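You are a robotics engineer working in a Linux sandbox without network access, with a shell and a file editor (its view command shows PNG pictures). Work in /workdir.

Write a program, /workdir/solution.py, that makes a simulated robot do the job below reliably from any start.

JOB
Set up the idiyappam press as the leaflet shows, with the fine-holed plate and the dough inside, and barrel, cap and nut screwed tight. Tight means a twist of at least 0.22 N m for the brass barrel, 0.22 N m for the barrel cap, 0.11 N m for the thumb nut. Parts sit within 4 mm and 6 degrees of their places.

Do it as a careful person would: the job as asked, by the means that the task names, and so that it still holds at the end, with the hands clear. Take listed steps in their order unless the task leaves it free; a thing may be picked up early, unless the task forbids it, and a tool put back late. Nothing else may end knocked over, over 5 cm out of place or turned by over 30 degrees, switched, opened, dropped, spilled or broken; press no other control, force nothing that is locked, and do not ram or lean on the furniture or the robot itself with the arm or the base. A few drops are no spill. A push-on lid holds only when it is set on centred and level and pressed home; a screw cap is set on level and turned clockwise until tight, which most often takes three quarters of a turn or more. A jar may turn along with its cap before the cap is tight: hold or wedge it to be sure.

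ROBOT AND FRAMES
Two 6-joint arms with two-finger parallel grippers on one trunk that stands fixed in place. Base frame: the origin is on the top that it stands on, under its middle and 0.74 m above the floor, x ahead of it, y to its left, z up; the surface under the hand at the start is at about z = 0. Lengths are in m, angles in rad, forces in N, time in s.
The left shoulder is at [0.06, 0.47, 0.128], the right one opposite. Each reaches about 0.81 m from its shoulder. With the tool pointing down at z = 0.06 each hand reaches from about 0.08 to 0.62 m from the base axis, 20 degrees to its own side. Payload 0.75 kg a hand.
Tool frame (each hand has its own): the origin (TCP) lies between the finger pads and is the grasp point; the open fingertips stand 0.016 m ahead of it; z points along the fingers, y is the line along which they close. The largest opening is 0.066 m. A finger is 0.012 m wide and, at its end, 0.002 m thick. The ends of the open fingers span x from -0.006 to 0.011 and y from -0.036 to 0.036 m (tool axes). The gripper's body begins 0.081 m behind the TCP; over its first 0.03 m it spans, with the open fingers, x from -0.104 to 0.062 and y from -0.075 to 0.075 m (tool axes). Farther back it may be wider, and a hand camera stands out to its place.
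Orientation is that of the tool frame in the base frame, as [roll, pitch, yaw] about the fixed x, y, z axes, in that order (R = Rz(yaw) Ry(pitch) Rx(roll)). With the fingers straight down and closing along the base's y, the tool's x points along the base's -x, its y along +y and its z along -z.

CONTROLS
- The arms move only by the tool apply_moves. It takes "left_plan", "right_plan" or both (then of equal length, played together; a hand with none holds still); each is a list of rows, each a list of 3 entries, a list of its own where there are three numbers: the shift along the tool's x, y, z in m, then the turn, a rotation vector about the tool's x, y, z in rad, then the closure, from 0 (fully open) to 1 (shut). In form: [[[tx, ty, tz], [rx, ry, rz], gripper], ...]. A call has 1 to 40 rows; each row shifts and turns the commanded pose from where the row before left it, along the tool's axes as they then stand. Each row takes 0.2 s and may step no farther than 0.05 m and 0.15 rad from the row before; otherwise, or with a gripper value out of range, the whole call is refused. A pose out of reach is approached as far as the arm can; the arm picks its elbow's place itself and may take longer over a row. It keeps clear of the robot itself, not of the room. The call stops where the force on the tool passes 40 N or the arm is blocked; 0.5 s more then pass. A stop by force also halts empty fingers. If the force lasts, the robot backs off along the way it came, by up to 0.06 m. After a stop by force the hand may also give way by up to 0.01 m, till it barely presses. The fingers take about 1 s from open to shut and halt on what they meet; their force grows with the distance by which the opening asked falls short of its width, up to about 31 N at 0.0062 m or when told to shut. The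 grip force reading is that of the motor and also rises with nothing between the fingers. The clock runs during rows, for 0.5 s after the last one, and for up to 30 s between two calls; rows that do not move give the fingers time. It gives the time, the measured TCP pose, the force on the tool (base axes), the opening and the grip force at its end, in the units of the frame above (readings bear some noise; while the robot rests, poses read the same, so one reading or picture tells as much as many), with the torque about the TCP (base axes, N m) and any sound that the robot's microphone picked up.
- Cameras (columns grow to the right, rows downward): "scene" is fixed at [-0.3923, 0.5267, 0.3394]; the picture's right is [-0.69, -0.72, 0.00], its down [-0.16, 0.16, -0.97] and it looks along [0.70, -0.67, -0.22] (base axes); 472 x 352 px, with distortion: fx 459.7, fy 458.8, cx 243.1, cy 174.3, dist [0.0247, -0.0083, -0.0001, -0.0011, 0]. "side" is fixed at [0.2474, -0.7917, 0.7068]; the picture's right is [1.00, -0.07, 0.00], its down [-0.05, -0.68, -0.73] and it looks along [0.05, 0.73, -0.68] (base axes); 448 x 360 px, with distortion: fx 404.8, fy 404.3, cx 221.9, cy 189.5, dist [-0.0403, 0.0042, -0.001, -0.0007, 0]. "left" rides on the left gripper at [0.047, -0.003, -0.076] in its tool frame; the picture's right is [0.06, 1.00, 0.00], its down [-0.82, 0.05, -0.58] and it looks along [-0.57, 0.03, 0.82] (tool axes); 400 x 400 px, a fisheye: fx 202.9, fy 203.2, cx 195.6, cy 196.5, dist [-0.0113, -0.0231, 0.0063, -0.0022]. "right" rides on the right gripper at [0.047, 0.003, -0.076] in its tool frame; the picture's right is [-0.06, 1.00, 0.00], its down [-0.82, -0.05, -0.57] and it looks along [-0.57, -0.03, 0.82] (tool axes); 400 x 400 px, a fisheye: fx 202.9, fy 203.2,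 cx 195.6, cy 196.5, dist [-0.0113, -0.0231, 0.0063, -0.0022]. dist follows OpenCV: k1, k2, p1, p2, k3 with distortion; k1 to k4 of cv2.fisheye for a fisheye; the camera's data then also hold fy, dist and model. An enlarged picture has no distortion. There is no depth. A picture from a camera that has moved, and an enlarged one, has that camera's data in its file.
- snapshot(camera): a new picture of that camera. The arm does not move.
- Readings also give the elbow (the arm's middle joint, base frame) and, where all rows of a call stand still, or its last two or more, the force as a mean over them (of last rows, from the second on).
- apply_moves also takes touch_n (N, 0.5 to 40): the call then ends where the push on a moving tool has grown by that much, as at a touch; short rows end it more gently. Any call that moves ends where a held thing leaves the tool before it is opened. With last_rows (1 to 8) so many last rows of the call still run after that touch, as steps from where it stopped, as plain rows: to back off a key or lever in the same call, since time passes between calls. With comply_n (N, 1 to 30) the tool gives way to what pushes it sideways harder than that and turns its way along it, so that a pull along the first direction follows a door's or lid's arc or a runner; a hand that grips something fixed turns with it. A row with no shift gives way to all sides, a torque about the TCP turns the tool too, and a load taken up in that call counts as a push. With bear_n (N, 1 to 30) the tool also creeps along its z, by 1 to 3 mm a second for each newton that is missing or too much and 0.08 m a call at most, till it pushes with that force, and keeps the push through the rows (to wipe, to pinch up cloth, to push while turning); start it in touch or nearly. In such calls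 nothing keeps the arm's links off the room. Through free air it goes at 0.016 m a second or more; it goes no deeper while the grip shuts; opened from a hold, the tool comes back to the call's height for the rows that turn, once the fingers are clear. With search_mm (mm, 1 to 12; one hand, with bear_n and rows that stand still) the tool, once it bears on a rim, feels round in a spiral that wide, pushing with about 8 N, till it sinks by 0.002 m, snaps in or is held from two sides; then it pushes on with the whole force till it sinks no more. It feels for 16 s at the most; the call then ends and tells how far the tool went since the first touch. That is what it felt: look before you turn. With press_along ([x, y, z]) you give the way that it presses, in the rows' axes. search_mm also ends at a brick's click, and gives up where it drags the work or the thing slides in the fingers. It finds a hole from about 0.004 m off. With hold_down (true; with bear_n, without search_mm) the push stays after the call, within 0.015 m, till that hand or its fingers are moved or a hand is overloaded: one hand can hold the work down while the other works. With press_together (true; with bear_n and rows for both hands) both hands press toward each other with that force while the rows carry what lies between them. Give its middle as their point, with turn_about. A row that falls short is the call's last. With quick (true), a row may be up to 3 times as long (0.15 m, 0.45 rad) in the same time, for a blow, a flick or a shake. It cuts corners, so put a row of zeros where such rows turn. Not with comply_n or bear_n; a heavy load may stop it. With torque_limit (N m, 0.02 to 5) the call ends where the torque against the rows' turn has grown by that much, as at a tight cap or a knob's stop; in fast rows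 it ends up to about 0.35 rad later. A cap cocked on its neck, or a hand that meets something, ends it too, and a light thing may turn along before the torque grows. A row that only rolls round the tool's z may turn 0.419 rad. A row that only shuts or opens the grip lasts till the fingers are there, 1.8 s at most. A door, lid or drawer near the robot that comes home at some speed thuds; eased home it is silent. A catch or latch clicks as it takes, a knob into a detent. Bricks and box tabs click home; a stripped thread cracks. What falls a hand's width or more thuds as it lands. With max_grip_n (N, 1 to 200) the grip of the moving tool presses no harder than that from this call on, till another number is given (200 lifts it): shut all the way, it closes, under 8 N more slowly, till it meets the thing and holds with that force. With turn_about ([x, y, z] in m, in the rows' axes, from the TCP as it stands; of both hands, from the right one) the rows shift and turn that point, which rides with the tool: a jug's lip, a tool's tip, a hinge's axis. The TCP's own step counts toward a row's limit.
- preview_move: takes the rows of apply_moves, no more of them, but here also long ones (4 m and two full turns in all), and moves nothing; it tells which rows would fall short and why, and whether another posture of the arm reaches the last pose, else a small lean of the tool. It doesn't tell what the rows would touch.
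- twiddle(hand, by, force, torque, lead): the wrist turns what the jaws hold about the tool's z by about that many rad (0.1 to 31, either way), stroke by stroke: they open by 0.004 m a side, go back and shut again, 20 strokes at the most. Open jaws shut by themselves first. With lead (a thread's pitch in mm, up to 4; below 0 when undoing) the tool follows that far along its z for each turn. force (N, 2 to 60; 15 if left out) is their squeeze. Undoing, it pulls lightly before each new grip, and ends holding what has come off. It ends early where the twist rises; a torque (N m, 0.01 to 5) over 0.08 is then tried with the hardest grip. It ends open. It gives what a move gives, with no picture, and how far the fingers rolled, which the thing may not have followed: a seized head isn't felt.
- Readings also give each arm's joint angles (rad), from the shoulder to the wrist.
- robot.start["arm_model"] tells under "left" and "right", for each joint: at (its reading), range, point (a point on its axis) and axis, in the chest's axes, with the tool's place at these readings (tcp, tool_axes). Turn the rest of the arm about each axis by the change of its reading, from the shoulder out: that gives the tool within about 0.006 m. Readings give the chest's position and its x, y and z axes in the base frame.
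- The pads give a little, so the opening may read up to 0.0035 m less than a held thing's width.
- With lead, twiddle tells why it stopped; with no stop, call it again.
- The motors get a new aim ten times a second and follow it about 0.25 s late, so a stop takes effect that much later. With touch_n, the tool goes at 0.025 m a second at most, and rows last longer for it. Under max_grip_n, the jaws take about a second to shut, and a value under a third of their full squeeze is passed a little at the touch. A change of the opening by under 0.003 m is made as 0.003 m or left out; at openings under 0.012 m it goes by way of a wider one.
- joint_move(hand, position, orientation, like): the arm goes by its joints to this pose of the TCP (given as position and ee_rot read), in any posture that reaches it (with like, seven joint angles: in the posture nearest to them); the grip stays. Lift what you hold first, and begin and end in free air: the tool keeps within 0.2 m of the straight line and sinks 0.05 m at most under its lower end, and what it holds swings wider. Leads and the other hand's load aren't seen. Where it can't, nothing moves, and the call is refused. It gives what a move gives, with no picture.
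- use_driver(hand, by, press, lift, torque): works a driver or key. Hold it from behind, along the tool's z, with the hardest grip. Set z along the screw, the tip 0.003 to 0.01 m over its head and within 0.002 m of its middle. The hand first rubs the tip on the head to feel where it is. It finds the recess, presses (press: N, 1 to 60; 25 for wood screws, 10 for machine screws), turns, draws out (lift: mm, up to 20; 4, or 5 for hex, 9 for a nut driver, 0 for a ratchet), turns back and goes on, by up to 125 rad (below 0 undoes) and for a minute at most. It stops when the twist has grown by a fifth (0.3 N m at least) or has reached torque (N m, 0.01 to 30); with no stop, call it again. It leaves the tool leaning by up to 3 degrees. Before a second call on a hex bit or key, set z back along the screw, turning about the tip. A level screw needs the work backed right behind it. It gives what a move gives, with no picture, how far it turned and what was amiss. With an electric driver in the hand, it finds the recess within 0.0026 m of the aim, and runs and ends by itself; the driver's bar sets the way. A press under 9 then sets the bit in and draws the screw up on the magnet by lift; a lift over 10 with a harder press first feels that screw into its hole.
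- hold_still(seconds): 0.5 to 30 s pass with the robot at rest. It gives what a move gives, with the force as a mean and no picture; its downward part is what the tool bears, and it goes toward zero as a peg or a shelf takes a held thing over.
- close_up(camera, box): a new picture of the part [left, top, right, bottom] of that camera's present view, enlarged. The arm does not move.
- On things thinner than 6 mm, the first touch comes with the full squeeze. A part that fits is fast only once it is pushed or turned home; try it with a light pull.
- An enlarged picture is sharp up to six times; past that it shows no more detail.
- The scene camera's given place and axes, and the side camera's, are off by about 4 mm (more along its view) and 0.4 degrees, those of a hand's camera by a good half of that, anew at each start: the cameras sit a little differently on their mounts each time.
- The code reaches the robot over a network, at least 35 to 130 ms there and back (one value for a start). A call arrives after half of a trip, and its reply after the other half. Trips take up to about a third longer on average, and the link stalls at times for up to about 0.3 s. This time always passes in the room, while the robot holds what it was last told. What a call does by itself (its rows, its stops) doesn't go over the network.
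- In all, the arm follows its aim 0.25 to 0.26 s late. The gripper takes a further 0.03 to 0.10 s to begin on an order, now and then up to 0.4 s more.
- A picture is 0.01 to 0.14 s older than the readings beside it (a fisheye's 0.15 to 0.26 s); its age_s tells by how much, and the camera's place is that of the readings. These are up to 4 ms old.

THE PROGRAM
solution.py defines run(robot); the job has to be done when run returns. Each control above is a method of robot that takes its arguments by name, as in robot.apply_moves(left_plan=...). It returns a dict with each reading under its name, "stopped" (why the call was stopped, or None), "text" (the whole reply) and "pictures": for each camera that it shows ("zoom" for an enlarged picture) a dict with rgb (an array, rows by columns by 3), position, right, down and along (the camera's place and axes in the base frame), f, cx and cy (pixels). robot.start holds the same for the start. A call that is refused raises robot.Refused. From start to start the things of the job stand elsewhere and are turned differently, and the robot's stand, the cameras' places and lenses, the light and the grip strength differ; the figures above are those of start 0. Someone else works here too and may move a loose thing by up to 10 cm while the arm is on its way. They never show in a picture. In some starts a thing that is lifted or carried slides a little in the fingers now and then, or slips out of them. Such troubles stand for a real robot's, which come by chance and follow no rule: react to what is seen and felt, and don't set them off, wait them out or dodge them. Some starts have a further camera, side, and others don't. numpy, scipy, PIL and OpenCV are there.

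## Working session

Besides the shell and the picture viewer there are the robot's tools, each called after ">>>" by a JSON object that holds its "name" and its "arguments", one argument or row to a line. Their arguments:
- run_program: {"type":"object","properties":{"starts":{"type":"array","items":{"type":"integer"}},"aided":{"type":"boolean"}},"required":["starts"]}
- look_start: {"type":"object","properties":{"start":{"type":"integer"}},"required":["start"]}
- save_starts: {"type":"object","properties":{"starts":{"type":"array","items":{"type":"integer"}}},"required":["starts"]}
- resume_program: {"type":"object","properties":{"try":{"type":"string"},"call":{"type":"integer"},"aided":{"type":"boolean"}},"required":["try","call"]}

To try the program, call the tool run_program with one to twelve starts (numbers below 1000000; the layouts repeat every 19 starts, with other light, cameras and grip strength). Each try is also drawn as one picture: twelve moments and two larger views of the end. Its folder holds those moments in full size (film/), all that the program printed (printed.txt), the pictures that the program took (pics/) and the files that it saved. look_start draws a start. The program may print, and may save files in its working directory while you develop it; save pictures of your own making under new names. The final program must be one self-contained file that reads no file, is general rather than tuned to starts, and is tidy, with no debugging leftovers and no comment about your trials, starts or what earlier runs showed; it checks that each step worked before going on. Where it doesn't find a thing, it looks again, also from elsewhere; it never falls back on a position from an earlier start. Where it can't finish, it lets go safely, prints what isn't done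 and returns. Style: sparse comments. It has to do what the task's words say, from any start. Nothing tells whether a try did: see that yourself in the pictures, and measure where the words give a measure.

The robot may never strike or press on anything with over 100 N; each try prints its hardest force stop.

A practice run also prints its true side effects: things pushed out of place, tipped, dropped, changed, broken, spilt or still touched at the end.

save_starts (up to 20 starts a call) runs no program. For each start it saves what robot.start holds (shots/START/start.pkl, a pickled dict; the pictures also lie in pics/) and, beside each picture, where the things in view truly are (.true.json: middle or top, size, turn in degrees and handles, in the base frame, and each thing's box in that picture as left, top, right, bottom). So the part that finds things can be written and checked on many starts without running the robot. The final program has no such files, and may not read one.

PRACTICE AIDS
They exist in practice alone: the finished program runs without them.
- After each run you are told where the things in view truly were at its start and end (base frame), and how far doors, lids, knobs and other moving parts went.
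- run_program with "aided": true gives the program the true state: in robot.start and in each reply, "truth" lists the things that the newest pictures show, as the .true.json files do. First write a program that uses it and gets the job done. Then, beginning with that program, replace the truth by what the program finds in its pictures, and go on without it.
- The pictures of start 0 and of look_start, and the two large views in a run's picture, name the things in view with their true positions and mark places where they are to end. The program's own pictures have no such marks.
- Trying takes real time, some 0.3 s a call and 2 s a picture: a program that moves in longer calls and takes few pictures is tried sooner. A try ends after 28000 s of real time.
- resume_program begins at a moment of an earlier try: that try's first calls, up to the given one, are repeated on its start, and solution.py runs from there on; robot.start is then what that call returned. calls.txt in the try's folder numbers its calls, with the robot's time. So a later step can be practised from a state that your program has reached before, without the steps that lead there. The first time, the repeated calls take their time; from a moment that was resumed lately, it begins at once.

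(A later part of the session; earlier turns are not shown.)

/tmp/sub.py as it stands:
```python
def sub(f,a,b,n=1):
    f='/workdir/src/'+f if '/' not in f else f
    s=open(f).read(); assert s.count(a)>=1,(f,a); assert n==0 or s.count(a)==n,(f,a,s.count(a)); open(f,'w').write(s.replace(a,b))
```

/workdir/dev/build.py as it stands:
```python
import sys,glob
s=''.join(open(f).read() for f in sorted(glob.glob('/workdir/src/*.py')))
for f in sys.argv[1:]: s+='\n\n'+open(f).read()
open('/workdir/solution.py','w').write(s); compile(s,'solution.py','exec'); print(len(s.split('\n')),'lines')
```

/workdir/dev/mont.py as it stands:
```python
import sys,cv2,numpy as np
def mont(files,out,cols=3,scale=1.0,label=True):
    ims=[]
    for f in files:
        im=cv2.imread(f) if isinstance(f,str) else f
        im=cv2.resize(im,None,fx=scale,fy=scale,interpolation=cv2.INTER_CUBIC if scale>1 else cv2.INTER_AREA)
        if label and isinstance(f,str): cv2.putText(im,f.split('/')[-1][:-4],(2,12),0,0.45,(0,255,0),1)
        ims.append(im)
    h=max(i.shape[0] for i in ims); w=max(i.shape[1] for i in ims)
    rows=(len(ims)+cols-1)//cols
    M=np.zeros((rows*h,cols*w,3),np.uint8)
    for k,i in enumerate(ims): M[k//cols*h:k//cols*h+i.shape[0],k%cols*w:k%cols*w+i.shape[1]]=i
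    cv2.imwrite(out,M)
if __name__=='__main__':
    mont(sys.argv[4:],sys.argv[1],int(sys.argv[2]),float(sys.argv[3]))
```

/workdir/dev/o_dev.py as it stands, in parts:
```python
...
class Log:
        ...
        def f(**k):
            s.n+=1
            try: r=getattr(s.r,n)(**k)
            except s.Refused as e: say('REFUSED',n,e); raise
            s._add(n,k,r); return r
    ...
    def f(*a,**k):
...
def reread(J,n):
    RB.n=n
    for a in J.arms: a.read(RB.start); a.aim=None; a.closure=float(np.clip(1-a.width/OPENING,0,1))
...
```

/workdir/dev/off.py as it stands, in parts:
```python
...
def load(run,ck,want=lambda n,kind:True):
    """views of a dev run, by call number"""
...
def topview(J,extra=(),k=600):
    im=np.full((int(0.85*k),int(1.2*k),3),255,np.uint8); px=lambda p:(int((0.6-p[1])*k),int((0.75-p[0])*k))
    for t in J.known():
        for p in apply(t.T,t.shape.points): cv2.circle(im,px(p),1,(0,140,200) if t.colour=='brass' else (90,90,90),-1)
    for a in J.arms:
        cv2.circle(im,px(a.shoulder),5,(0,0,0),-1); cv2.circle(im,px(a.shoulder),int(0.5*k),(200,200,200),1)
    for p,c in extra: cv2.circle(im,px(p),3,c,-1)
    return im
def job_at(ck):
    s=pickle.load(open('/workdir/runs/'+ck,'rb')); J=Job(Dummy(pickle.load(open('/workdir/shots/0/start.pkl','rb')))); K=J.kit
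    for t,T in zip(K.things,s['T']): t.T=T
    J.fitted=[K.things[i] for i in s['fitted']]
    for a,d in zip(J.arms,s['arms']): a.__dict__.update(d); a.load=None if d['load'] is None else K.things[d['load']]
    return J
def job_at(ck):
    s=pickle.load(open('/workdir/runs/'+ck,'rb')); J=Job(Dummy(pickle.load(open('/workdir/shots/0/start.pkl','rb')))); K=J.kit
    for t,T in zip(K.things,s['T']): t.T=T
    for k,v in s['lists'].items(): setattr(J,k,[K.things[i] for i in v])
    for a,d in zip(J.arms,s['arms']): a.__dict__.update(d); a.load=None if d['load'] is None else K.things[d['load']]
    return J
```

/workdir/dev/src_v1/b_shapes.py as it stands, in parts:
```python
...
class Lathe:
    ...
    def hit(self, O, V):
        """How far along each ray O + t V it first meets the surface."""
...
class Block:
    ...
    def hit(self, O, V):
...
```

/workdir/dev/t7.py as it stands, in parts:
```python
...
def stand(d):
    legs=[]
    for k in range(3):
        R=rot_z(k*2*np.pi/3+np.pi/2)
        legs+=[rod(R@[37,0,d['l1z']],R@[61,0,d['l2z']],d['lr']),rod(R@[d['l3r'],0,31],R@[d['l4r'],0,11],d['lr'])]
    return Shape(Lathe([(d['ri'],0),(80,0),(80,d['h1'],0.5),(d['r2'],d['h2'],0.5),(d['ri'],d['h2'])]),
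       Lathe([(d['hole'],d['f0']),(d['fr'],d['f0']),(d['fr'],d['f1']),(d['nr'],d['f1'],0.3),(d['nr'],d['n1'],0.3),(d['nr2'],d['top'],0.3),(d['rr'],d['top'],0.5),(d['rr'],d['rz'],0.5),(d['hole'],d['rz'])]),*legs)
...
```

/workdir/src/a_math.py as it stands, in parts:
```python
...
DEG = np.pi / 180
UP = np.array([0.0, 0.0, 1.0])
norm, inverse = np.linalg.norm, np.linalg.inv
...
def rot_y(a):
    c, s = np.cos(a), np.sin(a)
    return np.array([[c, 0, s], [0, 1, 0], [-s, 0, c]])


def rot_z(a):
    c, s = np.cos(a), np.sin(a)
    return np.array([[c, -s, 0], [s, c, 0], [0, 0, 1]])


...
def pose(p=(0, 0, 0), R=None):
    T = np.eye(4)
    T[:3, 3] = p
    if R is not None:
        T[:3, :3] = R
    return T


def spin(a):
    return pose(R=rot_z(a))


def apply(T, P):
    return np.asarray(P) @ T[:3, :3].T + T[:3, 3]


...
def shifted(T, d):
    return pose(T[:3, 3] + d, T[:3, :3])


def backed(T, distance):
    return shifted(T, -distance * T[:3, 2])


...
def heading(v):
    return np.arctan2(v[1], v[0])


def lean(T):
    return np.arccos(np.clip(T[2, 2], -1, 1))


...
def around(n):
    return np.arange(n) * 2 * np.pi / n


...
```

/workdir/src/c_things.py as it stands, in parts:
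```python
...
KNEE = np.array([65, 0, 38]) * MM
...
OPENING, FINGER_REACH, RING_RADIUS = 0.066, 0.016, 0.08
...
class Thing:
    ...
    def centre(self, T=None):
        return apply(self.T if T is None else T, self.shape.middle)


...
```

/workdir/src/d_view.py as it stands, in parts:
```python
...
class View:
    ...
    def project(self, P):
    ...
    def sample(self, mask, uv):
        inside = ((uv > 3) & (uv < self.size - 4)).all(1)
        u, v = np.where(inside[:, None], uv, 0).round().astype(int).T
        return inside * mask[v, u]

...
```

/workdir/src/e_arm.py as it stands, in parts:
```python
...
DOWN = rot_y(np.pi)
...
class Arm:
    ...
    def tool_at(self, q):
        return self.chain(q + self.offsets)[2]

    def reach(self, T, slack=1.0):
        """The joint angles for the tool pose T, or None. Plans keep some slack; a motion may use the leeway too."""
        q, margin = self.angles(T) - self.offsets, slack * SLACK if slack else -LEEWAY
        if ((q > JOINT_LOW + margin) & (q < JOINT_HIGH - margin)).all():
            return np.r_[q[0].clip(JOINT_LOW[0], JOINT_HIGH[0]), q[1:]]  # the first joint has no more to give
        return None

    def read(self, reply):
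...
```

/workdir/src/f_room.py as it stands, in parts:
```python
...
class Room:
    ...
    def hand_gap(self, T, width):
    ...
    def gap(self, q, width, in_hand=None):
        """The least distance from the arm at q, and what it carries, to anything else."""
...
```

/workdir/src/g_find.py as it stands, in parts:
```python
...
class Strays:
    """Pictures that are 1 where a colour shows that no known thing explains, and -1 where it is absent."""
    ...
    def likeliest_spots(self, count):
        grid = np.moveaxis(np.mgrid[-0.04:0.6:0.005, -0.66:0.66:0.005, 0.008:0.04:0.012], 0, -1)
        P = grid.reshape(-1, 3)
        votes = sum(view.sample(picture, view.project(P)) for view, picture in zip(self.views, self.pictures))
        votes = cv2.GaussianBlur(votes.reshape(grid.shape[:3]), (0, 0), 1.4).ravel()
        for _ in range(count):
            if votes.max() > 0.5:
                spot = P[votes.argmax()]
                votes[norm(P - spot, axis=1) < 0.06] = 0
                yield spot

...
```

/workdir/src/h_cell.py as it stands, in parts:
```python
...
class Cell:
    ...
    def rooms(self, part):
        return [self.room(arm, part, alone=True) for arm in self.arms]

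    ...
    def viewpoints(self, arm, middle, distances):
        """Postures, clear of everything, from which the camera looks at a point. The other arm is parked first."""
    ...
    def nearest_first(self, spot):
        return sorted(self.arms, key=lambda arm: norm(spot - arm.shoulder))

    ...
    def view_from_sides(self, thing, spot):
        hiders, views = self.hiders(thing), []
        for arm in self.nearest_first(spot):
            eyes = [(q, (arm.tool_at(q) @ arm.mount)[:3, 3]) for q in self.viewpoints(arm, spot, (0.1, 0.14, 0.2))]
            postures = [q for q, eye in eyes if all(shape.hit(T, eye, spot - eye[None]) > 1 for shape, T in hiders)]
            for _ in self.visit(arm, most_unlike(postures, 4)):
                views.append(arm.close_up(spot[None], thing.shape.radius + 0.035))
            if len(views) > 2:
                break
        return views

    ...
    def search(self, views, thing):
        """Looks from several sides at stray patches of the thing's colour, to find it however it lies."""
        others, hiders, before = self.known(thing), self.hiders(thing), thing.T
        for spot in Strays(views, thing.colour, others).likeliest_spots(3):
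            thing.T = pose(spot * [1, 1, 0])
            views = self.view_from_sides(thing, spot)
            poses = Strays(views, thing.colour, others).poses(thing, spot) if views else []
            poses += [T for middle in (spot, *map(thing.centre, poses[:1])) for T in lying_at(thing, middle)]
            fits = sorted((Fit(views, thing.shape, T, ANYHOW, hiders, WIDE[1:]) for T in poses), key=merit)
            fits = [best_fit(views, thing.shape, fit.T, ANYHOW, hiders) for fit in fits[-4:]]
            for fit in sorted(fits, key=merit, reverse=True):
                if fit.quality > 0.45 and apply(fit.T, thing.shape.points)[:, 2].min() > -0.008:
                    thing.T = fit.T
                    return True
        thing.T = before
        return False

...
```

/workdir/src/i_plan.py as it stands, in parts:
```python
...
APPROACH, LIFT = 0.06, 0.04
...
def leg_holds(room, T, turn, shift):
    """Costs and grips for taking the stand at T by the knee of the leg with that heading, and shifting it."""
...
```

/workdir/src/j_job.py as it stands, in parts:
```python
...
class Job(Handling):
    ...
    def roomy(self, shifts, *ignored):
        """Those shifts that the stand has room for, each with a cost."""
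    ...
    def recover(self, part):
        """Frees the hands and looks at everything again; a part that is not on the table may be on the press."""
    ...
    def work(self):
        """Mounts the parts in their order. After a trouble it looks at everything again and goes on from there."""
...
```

```bash
cd /workdir; cat > /tmp/t13.py <<'E'
exec(open('/workdir/dev/off.py').read())
ims=[]
for run,ck,n0,n1,p in (('093_start31',170,121,162,(0.325,0.106,0.021)),('093_start39',127,81,122,(0.384,0.315,0.021)),('093_start36',128,86,127,(0.372,0.113,0.015))):
    V,K,A,log=load(run,f'{run}/ck_{ck}.pkl',lambda c,k:k=='snapshot' and n0<c<=n1); V=list(V.values()); p=np.array(p)
    V=[v for v in V if v.sample(v.free,v.project(p[None]))[0]]
    V.sort(key=lambda v:norm(v.eye-p))
    for v in V[:4]:
        u=v.project(p[None])[0].astype(int); im=cv2.copyMakeBorder(v.rgb[:,:,::-1],50,50,50,50,cv2.BORDER_CONSTANT)[u[1]:u[1]+100,u[0]:u[0]+100]
        m=cv2.copyMakeBorder(v.colours['brass'].astype(np.uint8)*255,50,50,50,50,cv2.BORDER_CONSTANT)[u[1]:u[1]+100,u[0]:u[0]+100]
        ims.append(np.vstack([cv2.resize(im,None,fx=2.6,fy=2.6,interpolation=cv2.INTER_CUBIC),cv2.cvtColor(cv2.resize(m,(260,260))[::2,:],cv2.COLOR_GRAY2BGR)]))
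mont(ims,'/tmp/m.png',4,0.9)
E
python3 /tmp/t13.py
```

```text
(no output)
```

View /tmp/m.png

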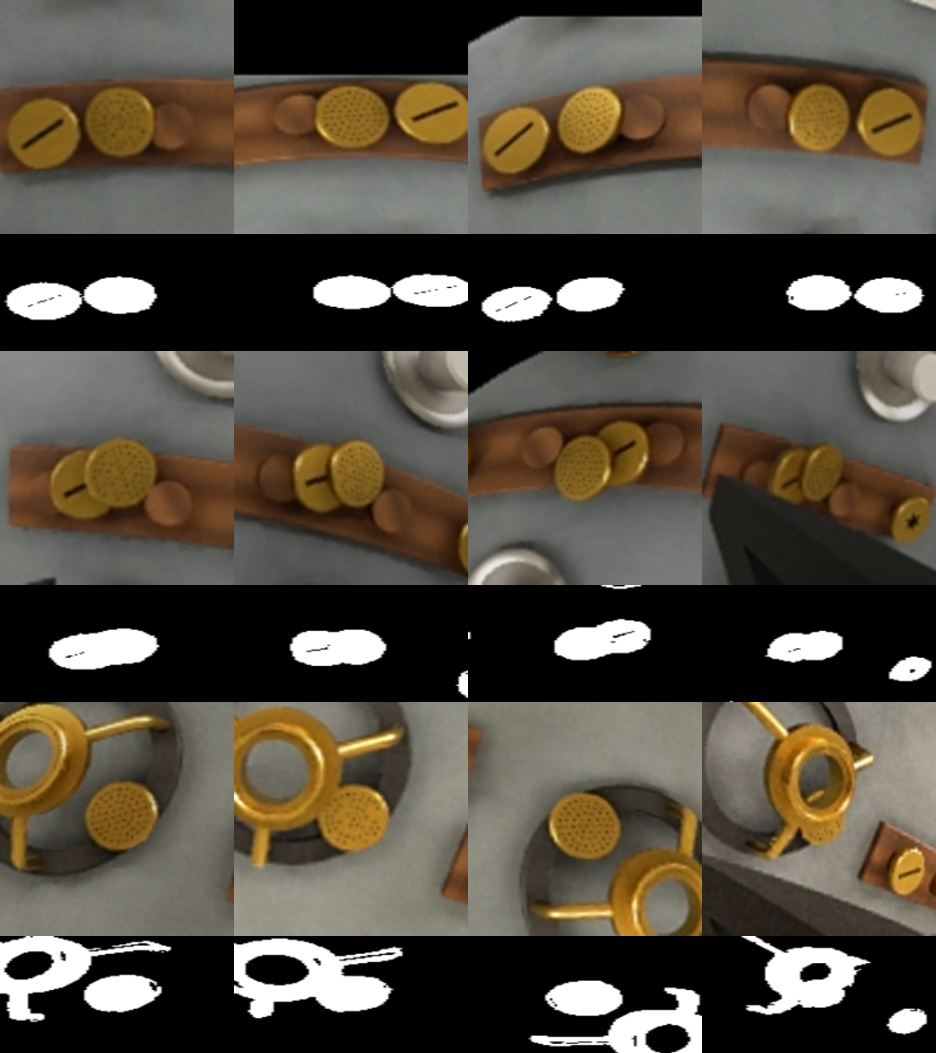

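```bash
cd /workdir; cat > /tmp/e.py <<'E'
exec(open('/tmp/sub.py').read())
sub('h_cell.py','''        hiders, views = self.hiders(thing), []
        for arm in self.nearest_first(spot):
            eyes = [(q, (arm.tool_at(q) @ arm.mount)[:3, 3]) for q in self.viewpoints(arm, spot, (0.1, 0.14, 0.2))]
            postures = [q for q, eye in eyes if all(shape.hit(T, eye, spot - eye[None]) > 1 for shape, T in hiders)]
''','''        hiders, views, top = self.hiders(thing), [], np.r_[spot[:2], max(spot[2], 0.015)]
        for arm in self.nearest_first(spot):
            eyes = [(q, (arm.tool_at(q) @ arm.mount)[:3, 3]) for q in self.viewpoints(arm, spot, (0.1, 0.14, 0.2))]
            postures = [q for q, eye in eyes if all(shape.hit(T, eye, top - eye[None]) > 1 for shape, T in hiders)]
''')
sub('h_cell.py','''        others, hiders, before = self.known(thing), self.hiders(thing), thing.T
        for spot in Strays(views, thing.colour, others).likeliest_spots(3):
            thing.T = pose(spot * [1, 1, 0])
            views = self.view_from_sides(thing, spot)
            poses = Strays(views, thing.colour, others).poses(thing, spot) if views else []
''','''        may_lie_on = {"brass": (self.kit.rest, self.kit.saucer), "wood": [self.kit.saucer], "white": [self.kit.rest]}
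        others, hiders, before = self.known(thing, *may_lie_on[thing.colour]), self.hiders(thing), thing.T
        for spot in Strays(views, thing.colour, others).likeliest_spots(3):
            thing.T = pose(spot * [1, 1, 0])
            views = self.view_from_sides(thing, spot)
            if not views:
                continue
            poses = Strays(views, thing.colour, others).poses(thing, spot)
''')
E
python3 /tmp/e.py; cat > /tmp/t14.py <<'E'
exec(open('/workdir/dev/off.py').read())
# how brass does the board look, over many runs
import os
for run in sorted(glob.glob('/workdir/runs/09[03]_start*')):
    run=run.split('/')[-1]
    if not os.path.exists(f'/workdir/runs/{run}/log.pkl'): continue
    cks=sorted(int(f.split('_')[-1][:-4]) for f in glob.glob(f'/workdir/runs/{run}/ck_*.pkl'))
    if cks[0]!=0 or len(cks)<2: continue
    V,K,A,log=load(run,f'{run}/ck_{cks[1]}.pkl',lambda c,k:k=='snapshot' and c<=cks[1]); V=list(V.values())
    if K.rest.T is None: continue
    known=[t for t in K.things if t.T is not None]
    out=[]
    for col,wo in(('brass',(K.rest,K.saucer)),('wood',(K.saucer,)),('white',(K.rest,))):
        S=Strays(V,col,[t for t in known if t not in wo]); out.append((col,[ (s*1e3).round().astype(int).tolist() for s in S.likeliest_spots(3)]))
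    P=apply(K.rest.T,np.array([(x,y,0.012) for x in(-0.11,-0.04,0.04,0.11) for y in(-0.022,0.022)]))
    sh=sum(v.sample(v.colours['brass']&v.free,v.project(P)).sum() for v in V)/sum(v.sample(v.free,v.project(P)).sum() for v in V)
    print(run,f'{sh:.2f}',[o for o in out if o[1]])
E
python3 /tmp/t14.py
```

```text
090_start19 0.17 [('wood', [[265, 655, 8], [385, 655, 8], [325, 655, 32]])]
090_start20 0.07 [('wood', [[255, -660, 8], [315, -660, 8], [405, -660, 8]])]
090_start21 0.12 [('wood', [[275, 615, 8], [95, 605, 8], [345, 615, 8]]), ('white', [[100, 205, 32]])]
090_start22 0.03 [('wood', [[65, -645, 20], [240, -660, 8], [405, -660, 8]]), ('white', [[105, 655, 32], [100, 595, 32], [65, 255, 8]])]
090_start23 0.09 [('wood', [[285, -660, 20], [120, -660, 8], [475, -650, 8]]), ('white', [[80, 630, 8], [90, 575, 32]])]
090_start24 0.10 [('wood', [[340, -660, 32], [400, -660, 32], [130, -660, 32]]), ('white', [[90, 655, 32]])]
090_start25 0.04 [('wood', [[420, 615, 8], [315, 615, 8], [255, 615, 8]]), ('white', [[90, 230, 20], [50, 185, 8], [115, 175, 32]])]
090_start26 0.00 [('wood', [[365, 645, 20], [435, 645, 20], [245, 655, 8]]), ('white', [[80, 615, 8]])]
090_start27 0.20 [('wood', [[75, -660, 8], [425, -660, 8], [250, -660, 8]]), ('white', [[100, 600, 8], [110, 655, 32], [55, 640, 8]])]
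090_start28 0.14 [('white', [[90, 605, 8], [55, 245, 8], [70, 180, 32]])]
090_start29 0.02 [('wood', [[275, 655, 20], [445, 650, 20], [335, 655, 32]]), ('white', [[70, 255, 8], [95, 205, 32]])]
090_start30 0.08 [('wood', [[265, -660, 8], [490, -655, 8], [430, -650, 8]]), ('white', [[135, 655, 32], [55, 245, 8], [110, 570, 20]])]
093_start29 0.02 [('wood', [[275, 650, 20], [445, 650, 20], [340, 655, 32]])]
093_start31 0.02 [('wood', [[440, 655, 20], [240, 650, 20], [345, 655, 20]])]
093_start32 0.13 [('wood', [[265, 655, 20], [485, 655, 8], [330, 655, 32]])]
093_start33 0.08 [('wood', [[255, -660, 20], [95, -650, 20], [465, -660, 8]]), ('white', [[65, 655, 32], [125, 655, 32], [55, 595, 32]])]
093_start34 0.00 []
093_start35 0.16 [('wood', [[355, 655, 20], [415, 655, 20], [295, 655, 20]])]
093_start36 0.06 [('wood', [[420, -660, 8], [235, -660, 8], [65, -660, 8]]), ('white', [[90, 655, 32], [100, 595, 32]])]
093_start37 0.00 [('wood', [[280, -650, 20], [470, -660, 8], [340, -660, 32]])]
093_start39 0.11 [('wood', [[260, -660, 8], [415, -660, 8], [475, -660, 8]]), ('white', [[90, 655, 32]])]
093_start41 0.03 [('wood', [[245, -655, 20], [385, -660, 8], [60, -650, 20]]), ('white', [[70, 655, 8], [80, 600, 32]])]
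093_start43 0.10 [('wood', [[340, -660, 32], [400, -660, 32], [125, -660, 32]]), ('white', [[100, 655, 32], [-20, 595, 8], [0, 540, 32]])]
093_start47 0.22 []
```

```bash
cd /workdir; cat > /tmp/t14.py <<'E'
exec(open('/workdir/dev/off.py').read())
import os
def spots(S,count,Y=0.66):
        grid = np.moveaxis(np.mgrid[-0.04:0.6:0.005, -Y:Y:0.005, 0.008:0.04:0.012], 0, -1)
        P = grid.reshape(-1, 3)
        votes = sum(view.sample(picture, view.project(P)) for view, picture in zip(S.views, S.pictures))
        votes = cv2.GaussianBlur(votes.reshape(grid.shape[:3]), (0, 0), 1.4).ravel()
        for _ in range(count):
            if votes.max() > 0.5:
                spot = P[votes.argmax()]; m=votes.max()
                votes[norm(P - spot, axis=1) < 0.06] = 0
                yield (spot*1e3).round().astype(int).tolist()[:2],round(float(m),1)
for run in sorted(glob.glob('/workdir/runs/09[03]_start*'))[::2]:
    run=run.split('/')[-1]
    if not os.path.exists(f'/workdir/runs/{run}/log.pkl'): continue
    cks=sorted(int(f.split('_')[-1][:-4]) for f in glob.glob(f'/workdir/runs/{run}/ck_*.pkl'))
    if cks[0]!=0 or len(cks)<2: continue
    V,K,A,log=load(run,f'{run}/ck_{cks[1]}.pkl',lambda c,k:k=='snapshot' and c<=cks[1]); V=list(V.values())
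    if K.rest.T is None: continue
    known=[t for t in K.things if t.T is not None]
    print(run,end=' ')
    for col,wo in(('wood',(K.saucer,K.handle)),('white',(K.rest,K.dough))):
        S=Strays(V,col,[t for t in known if t not in wo]); print(col,(wo[1].T[:2,3]*1e3).round(),list(spots(S,2)),end=' ')
    print()
E
python3 /tmp/t14.py
```

```text
090_start19 wood [ 438. -179.] [([440, -200], 2.0), ([440, -140], 1.9)] white [213. 283.] [] 
090_start21 wood [ 399. -253.] [([370, -270], 3.6), ([275, 615], 2.8)] white [195. 245.] [([100, 205], 0.9)] 
090_start23 wood [ 185. -240.] [([230, -215], 4.2), ([170, -250], 3.5)] white [239. 365.] [([80, 630], 2.0), ([90, 575], 0.9)] 
090_start25 wood [367. -88.] [([365, -40], 5.1), ([370, -100], 3.9)] white [ 83. 164.] [([55, 175], 1.6), ([90, 230], 1.2)] 
090_start27 wood [ 210. -330.] [([215, -335], 4.4), ([165, -300], 3.4)] white [262. 389.] [([100, 600], 2.0), ([110, 655], 1.0)] 
090_start29 wood [ 219. -358.] [([260, -355], 3.6), ([185, -365], 3.5)] white [ 78. 186.] [([75, 250], 1.6), ([35, 205], 1.6)] 
093_start29 wood [ 219. -359.] [([265, -355], 3.6), ([185, -365], 3.4)] white [ 62. 225.] [] 
093_start32 wood [ 249. -258.] [([285, -240], 5.5), ([210, -280], 4.5)] white [242. 265.] [] 
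093_start34 wood [ 260. -297.] [([255, -265], 4.2), ([265, -325], 3.4)] white [100. 313.] [] 
093_start36 wood [ 406. -172.] [([375, -210], 2.9), ([415, -165], 2.6)] white [210. 354.] [([90, 655], 1.0), ([100, 595], 0.9)] 
093_start39 wood [ 547. -327.] [([260, -660], 1.8), ([570, -280], 1.4)] white [288. 380.] [([90, 655], 0.5)] 
093_start43 wood [ 347. -204.] [([350, -185], 3.9), ([345, -245], 3.6)] white [ 82. 281.] [([70, 300], 1.2), ([100, 655], 0.9)] 
```

```bash
cd /workdir; sed -i 's/np.mgrid\[-0.04:0.6:0.005, -0.66:0.66:0.005, 0.008:0.04:0.012\]/np.mgrid[-0.04:0.6:0.005, -0.58:0.58:0.005, 0.008:0.04:0.012]/' src/g_find.py; cat > /tmp/t15.py <<'E'
exec(open('/workdir/dev/off.py').read())
J=job_at('093_start41/ck_1014.pkl'); K=J.kit; part=K.nut; stand=K.stand; leg=K.leg
for a in J.arms: a.q=a.reach(pose((0.3,-0.5*a.sign,0.25),DOWN)); a.tool=a.tool_at(a.q)
print(stand.T[:3,3],part.T[:3,3],lean(part.T),heading(stand.T[:,0])/DEG)
offset, wanted = (part.centre() - stand.T[:3, 3]) * [1, 1, 0], RING_RADIUS + part.shape.radius + 0.02
lift = min(apply(part.T, part.shape.points)[:, 2].max() + 0.012, 0.048) if norm(offset) < 0.075 else 0.0
for turn, veer in itertools.product(around(3) + np.pi / 2, np.linspace(-0.6, 0.6, 7)):
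    way = stand.T[:3, :3] @ rot_z(turn + veer)[:, 0]
    shifts = [(offset @ way - np.sqrt(wanted ** 2 - norm(np.cross(offset, way)) ** 2)) * way]
    r=list(J.roomy(shifts,part))
    print(round(turn,2),round(veer,2),way[:2],round(offset@way,3),shifts[0][:2]*1e3,len(r),[len(list(leg_holds(room, stand.T, turn, shifts[0] + lift * UP))) for room in J.rooms(leg)])
cv2.imwrite('/tmp/m.png',topview(J))
E
python3 /tmp/t15.py; cat src/e_arm.py | sed -n 95,214p
```

```text
[ 0.19  0.01 -0.  ] [ 0.16 -0.01  0.  ] 0.0027484614181671188 39.0
1.57 -0.6 [-0.08  1.  ] -0.024 [  11.11 -137.42] 1 [0, 0]
1.57 -0.4 [-0.28  0.96] -0.017 [  35.92 -124.59] 1 [0, 0]
1.57 -0.2 [-0.46  0.89] -0.009 [  56.02 -107.44] 1 [0, 0]
1.57 0.0 [-0.63  0.78] -0.001 [ 71.   -87.68] 1 [0, 0]
1.57 0.2 [-0.77  0.64] 0.007 [ 80.98 -66.85] 1 [0, 0]
1.57 0.4 [-0.88  0.47] 0.015 [ 86.47 -46.13] 1 [0, 0]
1.57 0.6 [-0.96  0.29] 0.022 [ 88.16 -26.32] 1 [0, 0]
3.67 -0.6 [-0.82 -0.57] 0.04 [64.74 44.7 ] 1 [0, 0]
3.67 -0.4 [-0.69 -0.72] 0.04 [54.56 56.66] 1 [0, 0]
3.67 -0.2 [-0.54 -0.84] 0.039 [42.79 67.27] 1 [0, 0]
3.67 0.0 [-0.36 -0.93] 0.035 [29.34 76.43] 1 [0, 0]
3.67 0.2 [-0.17 -0.99] 0.031 [14.11 83.94] 1 [0, 0]
3.67 0.4 [ 0.03 -1.  ] 0.025 [-3.   89.44] 1 [0, 0]
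3.67 0.6 [ 0.23 -0.97] 0.018 [-21.97  92.39] 1 [0, 0]
5.76 -0.6 [ 0.9  -0.43] -0.017 [-117.06   55.53] 0 [2, 0]
5.76 -0.4 [ 0.97 -0.24] -0.024 [-133.72   33.14] 0 [3, 0]
5.76 -0.2 [ 1.   -0.04] -0.03 [-145.07    6.23] 0 [3, 0]
5.76 0.0 [0.99 0.16] -0.034 [-149.54  -23.69] 0 [3, 0]
5.76 0.2 [0.94 0.35] -0.038 [-146.13  -54.52] 0 [3, 0]
5.76 0.4 [0.85 0.53] -0.04 [-134.62  -83.85] 0 [3, 0]
5.76 0.6 [0.73 0.69] -0.04 [-115.66 -109.29] 0 [3, 0]
    def is_allowed(self, poses):
        """Whether the robot, which keeps clear of itself by its own measure, would take the tool through the poses."""
        path = [self.reach(T, 0) for T in poses]
        if any(q is None for q in path):
            return False
        aims = [self.aim] + [self.chain(q + self.pull(q))[2] for q in path]
        reply = self.robot.preview_move(**self.plan(inverse(A) @ B for A, B in zip(aims, aims[1:])))
        return "fall short" not in reply["text"]

    def play(self, steps, **options):
        """Plays steps in the tool's frame; tells whether the call was stopped."""
        aim, self.aim = self.aim, None
        for i in range(0, len(steps), 40):
            self.read(self.robot.apply_moves(**self.plan(steps[i:i + 40]), **options))
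            if self.reply["stopped"] or "out of reach" in self.reply["text"]:
                self.mate.aim = None
                return True
        if aim is not None:
            self.aim = functools.reduce(np.matmul, steps, aim)
        return False

    def follow(self, path, rest=0, free=True):
        """Goes through the postures; in free air, what it misses the last one by is learnt."""
        if self.aim is None:
            self.take_aim()
        aims, last = [self.aim], self.q
        for q in path:
            self.lead = np.clip(self.lead + (q - last) / 0.002, -1, 1)
            last = q
            aims += line(aims[-1], self.chain(q + self.pull(q))[2], 0.048)
        stopped = self.play([inverse(A) @ B for A, B in zip(aims, aims[1:])] + [np.eye(4)] * rest)
        if stopped or np.abs(last - self.q)[:3].max() > 0.08:
            self.aim = None
            raise Trouble(f"the {self.side} arm fell short ({self.reply['stopped'] or 'no reason given'})")
        if self.load and not self.load.fills(self.width):
            raise Trouble(f"the {self.load.name} has slipped out of the fingers")
        if free:
            self.learn(last, 0.3)

    def learn(self, q, share):
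        self.trim += share * np.clip(q - self.q, -0.02, 0.02)

    def relax(self):
        """Eases the command, so that the arm neither pushes nor creeps."""
        if self.aim is None:
            return self.take_aim()
        self.lead = np.zeros(6)
        self.follow([self.q], free=False)

    def roll(self, angle, step, pitch=0.0, push=0.0, **options):
        """Turns the tool clockwise about its own axis, along a thread; tells whether it was stopped."""
        n = int(abs(angle) / step) + 1
        turns = [pose(pitch * angle / (2 * np.pi * n) * UP, rot_z(angle / n))] * n
        return self.play([pose(push * UP)] + turns, **options)

    def trace(self, poses, **options):
        path = [self.reach(T, 0) for T in poses]
        if any(q is None for q in path) or np.abs(np.diff([self.q] + path, axis=0)).max() > 0.6:
            raise Trouble(f"the {self.side} arm cannot go straight to its place")
        self.follow(path, **options)

    def slide(self, T, step=0.015, **options):
        self.trace(line(self.tool, T, step), **options)

    def settle(self, T, within, tries=6):
        """Moves to T and corrects till the tool is that near to it, sideways."""
        for _ in range(tries):
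            self.slide(T)
            miss = gap(T, self.tool)
            if norm(miss[:3] * [1, 1, 0.5]) < within:
                break

    def feel_round(self, T):
        self.trace([shifted(T, shift) for shift in SPIRAL], rest=1, free=False)

    def drag(self, shift, lift):
        """Slides what is gripped over the table, lifted so high or bearing a part of it; gives how far it went."""
        start, axes = self.tool, [1, 1, bool(lift)]
        aim = shifted(start, 0.006 * UP)
        self.trace([aim], free=False)
        for goal in (lift * UP, shift + lift * UP):
            for _ in range(int(norm(goal) / 0.008) + 5):
                left = (goal - gap(self.tool, start)[:3]) * axes
                if norm(left) < 0.003:
                    break
                aim = shifted(aim, left * min(0.8, 0.008 / norm(left)))
                self.trace([aim], free=False)
        moved = gap(self.tool, start)[:3] * [1, 1, 0]
        self.trace(line(aim, shifted(start, moved), 0.004), free=False)
        self.relax()
        return moved

    def open_to(self, width, rest=0):
        self.closure = float(np.clip(1 - width / OPENING, 0, 1))
        self.play([np.eye(4)] * (1 + rest))

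    def shut(self, force):
        self.closure = 1.0
        self.play([np.eye(4)] * 3, max_grip_n=force)

    def snapshot(self):
        return View(self.robot.snapshot(camera=self.side)["pictures"][self.side], self)

    def sight(self, q, P):
        """The share of the points that the camera sees from the posture q, past the fingers and the load."""
        view = View(self.lens, self)
        view.q = q
        view.place()
        clear = self.load.shape.hit(view.tool @ self.in_hand, P, view.eye - P) > 1
        return np.mean(clear & view.sample(view.free, view.project(P)))

    def close_up(self, points, border):
        """An enlarged picture of the points and a border round them."""
        whole = View(self.lens, self)
        uv = whole.project(points)
        border = border * whole.focal[0] / norm(points.mean(0) - whole.eye)
        low = np.clip(uv.min(0) - border, 0, whole.size - 30)
        high = np.clip(uv.max(0) + border, low + 30, whole.size)
        reply = self.robot.close_up(camera=self.side, box=[int(v) for v in (*low, *high)])
        return View(reply["pictures"]["zoom"], self)
```

View /tmp/m.png

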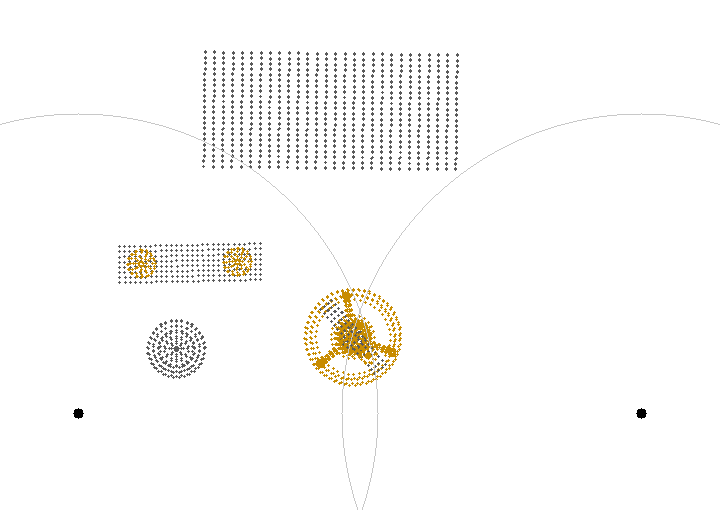

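```bash
cd /workdir; cat >> /tmp/t15.py <<'E'
print('---')
for turn,room,shift in ((np.pi/2,J.rooms(leg)[0],np.array([0.081,-0.067,lift])),(np.pi/2+2*np.pi/3,J.rooms(leg)[1],np.array([0.03,0.076,lift]))):
    T=stand.T
    for slope, roll in itertools.product(np.arange(0, 76, 15) * DEG, around(2)):
        G = spin(turn) @ pose(KNEE, rot_y(np.pi + slope) @ rot_z(roll)) @ pose(-0.006 * UP)
        qs = [room.arm.reach(S, 0.5) for S in (backed(T @ G, APPROACH), T @ G, shifted(T @ G, shift))]
        print(room.arm.side,round(slope/DEG),round(roll,1),[q is not None for q in qs],[round(room.gap(q,0.032)*1e3,1) for q in qs[:2] if q is not None], [round(room.hand_gap(S,0.032)*1e3,1) for S in (backed(T @ G, APPROACH), T @ G)])
E
python3 /tmp/t15.py | sed -n '/---/,$p'; sed -n 1,124p src/f_room.py | head -75
```

```text
---
left 0 0.0 [False, False, True] [] [np.float64(0.0), np.float64(0.0)]
left 0 3.1 [False, False, True] [] [np.float64(0.0), np.float64(0.0)]
left 15 0.0 [False, False, True] [] [np.float64(21.4), np.float64(0.0)]
left 15 3.1 [False, False, True] [] [np.float64(0.0), np.float64(0.0)]
left 30 0.0 [False, False, True] [] [40.0, np.float64(7.7)]
left 30 3.1 [False, False, True] [] [np.float64(29.6), np.float64(5.7)]
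left 45 0.0 [False, False, False] [] [40.0, np.float64(11.1)]
left 45 3.1 [False, False, False] [] [40.0, np.float64(11.1)]
left 60 0.0 [False, False, False] [] [np.float64(14.2), np.float64(-15.8)]
left 60 3.1 [False, False, False] [] [np.float64(38.6), np.float64(8.6)]
left 75 0.0 [False, False, False] [] [np.float64(-35.9), np.float64(-51.4)]
left 75 3.1 [False, False, False] [] [np.float64(1.1), np.float64(-14.5)]
right 0 0.0 [False, False, False] [] [np.float64(0.0), np.float64(0.0)]
right 0 3.1 [False, False, False] [] [np.float64(0.0), np.float64(0.0)]
right 15 0.0 [False, False, False] [] [np.float64(0.0), np.float64(0.0)]
right 15 3.1 [False, False, False] [] [np.float64(0.0), np.float64(0.0)]
right 30 0.0 [False, False, False] [] [np.float64(6.9), np.float64(7.4)]
right 30 3.1 [False, False, False] [] [np.float64(0.0), np.float64(0.0)]
right 45 0.0 [False, False, False] [] [40.0, np.float64(11.3)]
right 45 3.1 [False, False, False] [] [np.float64(21.2), np.float64(0.0)]
right 60 0.0 [False, False, False] [] [np.float64(14.2), np.float64(-15.8)]
right 60 3.1 [False, False, False] [] [np.float64(38.6), np.float64(8.6)]
right 75 0.0 [False, False, False] [] [np.float64(-35.9), np.float64(-51.4)]
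right 75 3.1 [False, False, False] [] [np.float64(1.1), np.float64(-14.5)]


# ---------------------------------------------------------------- keeping clear

FINGER_BOXES = np.array([[(-7, 0, 6), (12, 4, 15)], [(-15, 0, -12), (15, 10, 6)], [(-19, 1, -23), (18, 15, -12)],
                         [(-25, 1, -35), (21, 19, -23)], [(-38, 4, -81), (29, 34, -35)]]) * MM
BODY_BOXES = np.array([[(-38, -80, -118), (38, 80, -77)], [(-110, -40, -115), (66, 40, -77)],
                       [(-125, -45, -165), (66, 45, -115)], [(30, -25, -95), (72, 25, -60)]]) * MM
BODY_CORNERS = np.array([c for box in BODY_BOXES for c in itertools.product(*box.T)])
BODY_POINTS = Shape(*(Block(*box / MM) for box in BODY_BOXES), grain=30).points
POST = Shape(rod((0, 0, 0), (0, 0, 50), 52), rod((0, 0, 50), (0, 0, 110), 38), rod((0, 0, 100), (-190, 0, 600), 22),
             grain=18).points
PEDESTAL = Shape(rod((0, 0, 0), (0, 0, 15), 105), rod((0, 0, 15), (0, 0, 90), 68), grain=22).points
COLUMN, COLUMN_RADIUS = np.arange(-0.1, 0.03, 0.02)[:, None] * UP, 0.085  # under a shoulder; its hand is kept off
LINK_RADIUS = 0.045


def box_distance(P, boxes):
    if not len(P):
        return 1.0
    outside = np.maximum(np.maximum(boxes[:, 0] - P[:, None], P[:, None] - boxes[:, 1]), 0)
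    return np.sqrt((outside ** 2).sum(2).min())


def link_distance(P, a, b):
    t = np.clip((P - a) @ (b - a) / ((b - a) @ (b - a)), 0, 1)
    return norm(P - a - t[:, None] * (b - a), axis=1).min() - LINK_RADIUS


def arm_points(arm):
    elbow, wrist, T = arm.chain(arm.q)
    joints = [arm.shoulder, elbow, wrist, backed(T, 0.16)[:3, 3]]
    links = [rod(a / MM, b / MM, LINK_RADIUS / MM) for a, b in zip(joints, joints[1:])]
    hand = np.concatenate([BODY_POINTS, *finger_pieces(arm.width)])
    return np.r_[Shape(*links, grain=35).points, apply(arm.tool, hand)]


class Room:
    """What one arm has to keep clear of."""

    def __init__(self, arm, others, things, wall):
        self.arm, self.wall = arm, wall
        robot = [POST, *map(arm_points, others)] + [PEDESTAL + arm.shoulder * [1, side, 0] for side in (-1, 1)]
        self.points = np.concatenate(robot + [apply(thing.T, thing.shape.points) for thing in things])

    def hand_gap(self, T, width):
        P = (self.points - T[:3, 3]) @ T[:3, :3]
        P = P[(np.abs(P - [-0.025, 0, -0.07]) < [0.14, 0.125, 0.135]).all(1)]
        beside = np.c_[P[:, 0], np.abs(P[:, 1]) - width / 2, P[:, 2]]
        body = apply(T, BODY_CORNERS)
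        lowest = apply(T, np.concatenate(FINGER) * [1, 0, 1])[:, 2].min() - abs(T[2, 1]) * (width / 2 + 3 * MM)
        return min(box_distance(P, BODY_BOXES), box_distance(beside, FINGER_BOXES), lowest + 2 * MM,
                   body[:, 2].min(), self.wall - body[:, 0].max(), 0.04)

    def load_gap(self, shape, T):
        P = (self.points - T[:3, 3]) @ T[:3, :3]
        P = P[norm(P - shape.middle, axis=1) < shape.radius + 0.04]
        return min(shape.tree.query(P)[0].min(initial=1) - 2 * MM, 0.04)

    def gap(self, q, width, in_hand=None):
        """The least distance from the arm at q, and what it carries, to anything else."""
        elbow, wrist, as_read = self.arm.chain(q)
        T = self.arm.tool_at(q)
        least = min(self.hand_gap(T, width), link_distance(self.points, elbow, wrist),
                    link_distance(self.points, wrist, backed(T, 0.16)[:3, 3]),
                    box_distance(apply(inverse(as_read), self.arm.shoulder + COLUMN), BODY_BOXES) - COLUMN_RADIUS)
        if in_hand is not None:
            shape, S = self.arm.load.shape, T @ in_hand
            least = min(least, self.load_gap(shape, S), apply(S, shape.points)[:, 2].min())
        return least

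    def raised(self, q, height, aside=0):
        """A posture like q with the tool at least that high, drawn in toward the shoulder where it has to be."""
        T = self.arm.tool_at(q)
        inward = unit((self.arm.shoulder - T[:3, 3]) * [1, 1, 0])
```

```bash
cd /workdir; sed -i 's/qs = \[room.arm.reach(S, 0.5) for S in (backed(T @ G, APPROACH), T @ G, shifted(T @ G, shift))\]/qs = [room.arm.reach(S, 0.15) for S in (backed(T @ G, APPROACH), T @ G, shifted(T @ G, shift))]/' src/i_plan.py; python3 /tmp/t15.py | head -22 | cut -c1-80; sed -n 1,60p src/e_arm.py
```

```text
[ 0.19  0.01 -0.  ] [ 0.16 -0.01  0.  ] 0.0027484614181671188 39.0
1.57 -0.6 [-0.08  1.  ] -0.024 [  11.11 -137.42] 1 [0, 0]
1.57 -0.4 [-0.28  0.96] -0.017 [  35.92 -124.59] 1 [0, 0]
1.57 -0.2 [-0.46  0.89] -0.009 [  56.02 -107.44] 1 [0, 0]
1.57 0.0 [-0.63  0.78] -0.001 [ 71.   -87.68] 1 [0, 0]
1.57 0.2 [-0.77  0.64] 0.007 [ 80.98 -66.85] 1 [0, 0]
1.57 0.4 [-0.88  0.47] 0.015 [ 86.47 -46.13] 1 [0, 0]
1.57 0.6 [-0.96  0.29] 0.022 [ 88.16 -26.32] 1 [0, 0]
3.67 -0.6 [-0.82 -0.57] 0.04 [64.74 44.7 ] 1 [0, 0]
3.67 -0.4 [-0.69 -0.72] 0.04 [54.56 56.66] 1 [0, 0]
3.67 -0.2 [-0.54 -0.84] 0.039 [42.79 67.27] 1 [0, 0]
3.67 0.0 [-0.36 -0.93] 0.035 [29.34 76.43] 1 [0, 0]
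3.67 0.2 [-0.17 -0.99] 0.031 [14.11 83.94] 1 [0, 0]
3.67 0.4 [ 0.03 -1.  ] 0.025 [-3.   89.44] 1 [0, 0]
3.67 0.6 [ 0.23 -0.97] 0.018 [-21.97  92.39] 1 [0, 0]
5.76 -0.6 [ 0.9  -0.43] -0.017 [-117.06   55.53] 0 [2, 0]
5.76 -0.4 [ 0.97 -0.24] -0.024 [-133.72   33.14] 0 [3, 0]
5.76 -0.2 [ 1.   -0.04] -0.03 [-145.07    6.23] 0 [3, 0]
5.76 0.0 [0.99 0.16] -0.034 [-149.54  -23.69] 0 [3, 0]
5.76 0.2 [0.94 0.35] -0.038 [-146.13  -54.52] 0 [3, 0]
5.76 0.4 [0.85 0.53] -0.04 [-134.62  -83.85] 0 [3, 0]
5.76 0.6 [0.73 0.69] -0.04 [-115.66 -109.29] 0 [3, 0]


# ---------------------------------------------------------------- arms

UPPER_ARM, FOREARM, HAND, ELBOW_BEND = 0.3059, 0.300, 0.1997, 0.196
JOINT_LOW = np.array([-1.3, -1.75, 0.45, -2.98, 0.15, -2.98])
JOINT_HIGH = np.array([1.322, 1.17, 3.0, 2.98, 2.16, 2.98])
SLACK = np.array([0.025, 0.05, 0.2, 0.12, 0.12, 0.12])
LEEWAY = np.array([0.015, 0.02, 0.13, 0.03, 0.01, 0.03])
DOWN = rot_y(np.pi)
SPIRAL = [radius * MM * rot_z(k * np.pi / 4)[0] for k, radius in enumerate([*np.linspace(0.8, 2.6, 22), 1.3, 0])]


def camera_pose(picture):
    axes = np.array([picture["right"], picture["down"], picture["along"]]).T
    return pose(picture["position"], Rotation.from_matrix(axes).as_matrix())


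class Arm:
    """One arm. Joint angles are as read; tool poses are true ones, by way of the calibration."""

    def __init__(self, robot, side):
        self.robot, self.side, self.sign = robot, side, 1 if side == "right" else -1
        self.shoulder = np.array([0.06, -0.47 * self.sign, 0.128])
        self.offsets = np.zeros(6)
        self.aim, self.mate = None, None
        self.lead, self.trim = np.zeros(6), np.zeros(6)
        self.closure, self.load, self.in_hand, self.taken_from = 0.0, None, None, None
        self.read(robot.start)
        self.lens = robot.start["pictures"][side]
        self.mount, self.seen_mount = inverse(self.tool) @ camera_pose(self.lens), None

    def chain(self, q):
        """Elbow, wrist and tool pose at the joint angles q."""
        base = rot_z(self.sign * q[0])
        fore = base @ rot_y(q[1] + q[2])
        elbow = self.shoulder + UPPER_ARM * (base @ rot_y(q[1] + ELBOW_BEND))[:, 2]
        wrist = elbow + FOREARM * fore[:, 2]
        R = fore @ rot_z(self.sign * q[3]) @ rot_y(q[4]) @ rot_z(self.sign * q[5])
        return elbow, wrist, pose(wrist + HAND * R[:, 2], R)

    def angles(self, T):
        w = T[:3, 3] - HAND * T[:3, 2] - self.shoulder
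        c = np.clip((w @ w - UPPER_ARM ** 2 - FOREARM ** 2) / (2 * UPPER_ARM * FOREARM), -1, 1)
        bend = np.arccos(c)
        rise = np.arctan2(np.hypot(w[0], w[1]), w[2]) - np.arctan2(FOREARM * np.sin(bend), UPPER_ARM + FOREARM * c)
        M = (rot_z(heading(w)) @ rot_y(rise + bend)).T @ T[:3, :3]
        return np.array([self.sign * heading(w), rise - ELBOW_BEND, bend + ELBOW_BEND,
                         self.sign * heading(M[:, 2]), lean(M), self.sign * np.arctan2(M[2, 1], -M[2, 0])])

    def tool_at(self, q):
        return self.chain(q + self.offsets)[2]

    def reach(self, T, slack=1.0):
        """The joint angles for the tool pose T, or None. Plans keep some slack; a motion may use the leeway too."""
        q, margin = self.angles(T) - self.offsets, slack * SLACK if slack else -LEEWAY
        if ((q > JOINT_LOW + margin) & (q < JOINT_HIGH - margin)).all():
            return np.r_[q[0].clip(JOINT_LOW[0], JOINT_HIGH[0]), q[1:]]  # the first joint has no more to give
        return None
```

```bash
cd /workdir; sed -i 's/room.arm.reach(S, 0.15) for S in (backed(T @ G, APPROACH), T @ G/room.arm.reach(S, 0.3) for S in (backed(T @ G, APPROACH), T @ G/' src/i_plan.py; cat > dev/o_t.py <<'E'
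CASE={219:('093_start31',114),148:('093_start36',79),141:('093_start39',74)}
def go(J):
    reread(J,NCALL); J.to_do=J.to_do[:1]; J.recover(J.to_do[0]); J.work(); print(J.to_do)
def run(robot,_run=run):
    global RESUME,NCALL
    r,NCALL=CASE[min(CASE,key=lambda t:abs(t-robot.start['time_s']))]
    RESUME=f'/workdir/runs/{r}/ck_{NCALL}.pkl'; _run(robot)
E
python3 dev/build.py dev/o_dev.py dev/o_t.py; sed -n '112,116p' runs/093_start31/calls.txt | cut -c1-100; sed -n '78,80p' runs/093_start36/calls.txt | cut -c1-100
```

```text
2293 lines
112 217.8 s apply_moves
113 219.4 s hold_still
114 219.4 s snapshot
115 221.1 s apply_moves
116 221.9 s joint_move
78 147.9 s hold_still
79 148.0 s snapshot
80 149.2 s apply_moves
```

>>> {"name": "resume_program", "arguments": {
  "try": "093_start31",
  "call": 114,
  "aided": true
}}

```text
start 31: the program ran to its end; ended at 429 s after 92 calls; force stops 0; side effects: none; picture: runs/094_start31/film.png
truly, at the start (base frame, m): press stand middle [0.258, -0.102, 0.036], turned 91.0 degrees; fine-holed plate middle [0.327, 0.137, 0.026], turned -86.0 degrees; dough roll middle [0.081, 0.272, 0.027], turned -108.0 degrees; brass plunger middle [0.191, -0.254, 0.053], turned -81.0 degrees; cross handle middle [0.331, -0.227, 0.008], turned 175.0 degrees; brass barrel middle [0.181, 0.082, 0.029], turned 9.0 degrees; barrel cap middle [0.36, -0.338, 0.012], turned 41.0 degrees; thumb nut middle [0.098, -0.281, 0.01], turned -91.0 degrees; slotted plate middle [0.333, 0.058, 0.026], turned -56.0 degrees; plate rest middle [0.327, 0.137, 0.011], turned -86.0 degrees; star plate middle [0.321, 0.217, 0.026], turned -86.0 degrees; leaflet middle [0.534, -0.151, 0.133], turned -87.0 degrees; steel saucer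 middle [0.081, 0.272, 0.006], turned -108.0 degrees
truly, at the end (base frame, m): press stand middle [0.258, -0.102, 0.036], turned 91.0 degrees; fine-holed plate middle [0.258, -0.102, 0.072], turned -58.0 degrees; dough roll middle [0.081, 0.272, 0.027], turned -108.0 degrees; brass plunger middle [0.191, -0.254, 0.053], turned -81.0 degrees; cross handle middle [0.331, -0.227, 0.008], turned 175.0 degrees; brass barrel middle [0.181, 0.082, 0.029], turned 9.0 degrees; barrel cap middle [0.36, -0.338, 0.012], turned 41.0 degrees; thumb nut middle [0.098, -0.281, 0.01], turned -91.0 degrees; steel canister middle [0.59, 0.52, 0.068], turned -76.0 degrees; star plate middle [0.321, 0.217, 0.026], turned -86.0 degrees; steel saucer middle [0.081, 0.272, 0.006], turned -108.0 degrees; plate rest middle [0.327, 0.137, 0.011], turned -86.0 degrees; leaflet middle [0.534, -0.151, 0.133], turned -87.0 degrees
[]
```

>>> {"name": "resume_program", "arguments": {
  "try": "093_start36",
  "call": 79,
  "aided": true
}}

```text
start 36: the program ran to its end; ended at 367 s after 96 calls; force stops 0; side effects: none; picture: runs/095_start36/film.png
truly, at the start (base frame, m): press stand middle [0.332, 0.069, 0.036], turned -104.0 degrees; fine-holed plate middle [0.428, 0.302, 0.026], turned -103.0 degrees; dough roll middle [0.215, 0.354, 0.027], turned -69.0 degrees; brass plunger middle [0.372, -0.292, 0.053], turned 175.0 degrees; cross handle middle [0.411, -0.172, 0.008], turned 52.0 degrees; brass barrel middle [0.166, 0.192, 0.029], turned -47.0 degrees; barrel cap middle [0.362, -0.386, 0.012], turned -137.0 degrees; thumb nut middle [0.184, -0.182, 0.01], turned 48.0 degrees; slotted plate middle [0.41, 0.224, 0.026], turned -73.0 degrees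; plate rest middle [0.428, 0.302, 0.011], turned -103.0 degrees; steel saucer middle [0.215, 0.354, 0.006], turned -69.0 degrees; star plate middle [0.446, 0.38, 0.026], turned -103.0 degrees; leaflet middle [0.647, -0.049, 0.133], turned -88.0 degrees
truly, at the end (base frame, m): press stand middle [0.332, 0.069, 0.036], turned -104.0 degrees; fine-holed plate middle [0.332, 0.069, 0.072], turned 59.0 degrees; dough roll middle [0.215, 0.354, 0.027], turned -69.0 degrees; brass plunger middle [0.372, -0.292, 0.053], turned 175.0 degrees; cross handle middle [0.411, -0.172, 0.008], turned 52.0 degrees; brass barrel middle [0.166, 0.192, 0.029], turned -47.0 degrees; barrel cap middle [0.362, -0.386, 0.012], turned -137.0 degrees; thumb nut middle [0.184, -0.182, 0.01], turned 48.0 degrees; star plate middle [0.446, 0.38, 0.026], turned -103.0 degrees; steel saucer middle [0.215, 0.354, 0.006], turned -69.0 degrees; plate rest middle [0.428, 0.302, 0.011], turned -103.0 degrees; slotted plate middle [0.41, 0.224, 0.026], turned -73.0 degrees; steel canister middle [0.69, 0.62, 0.068], turned -76.0 degrees
[]
```

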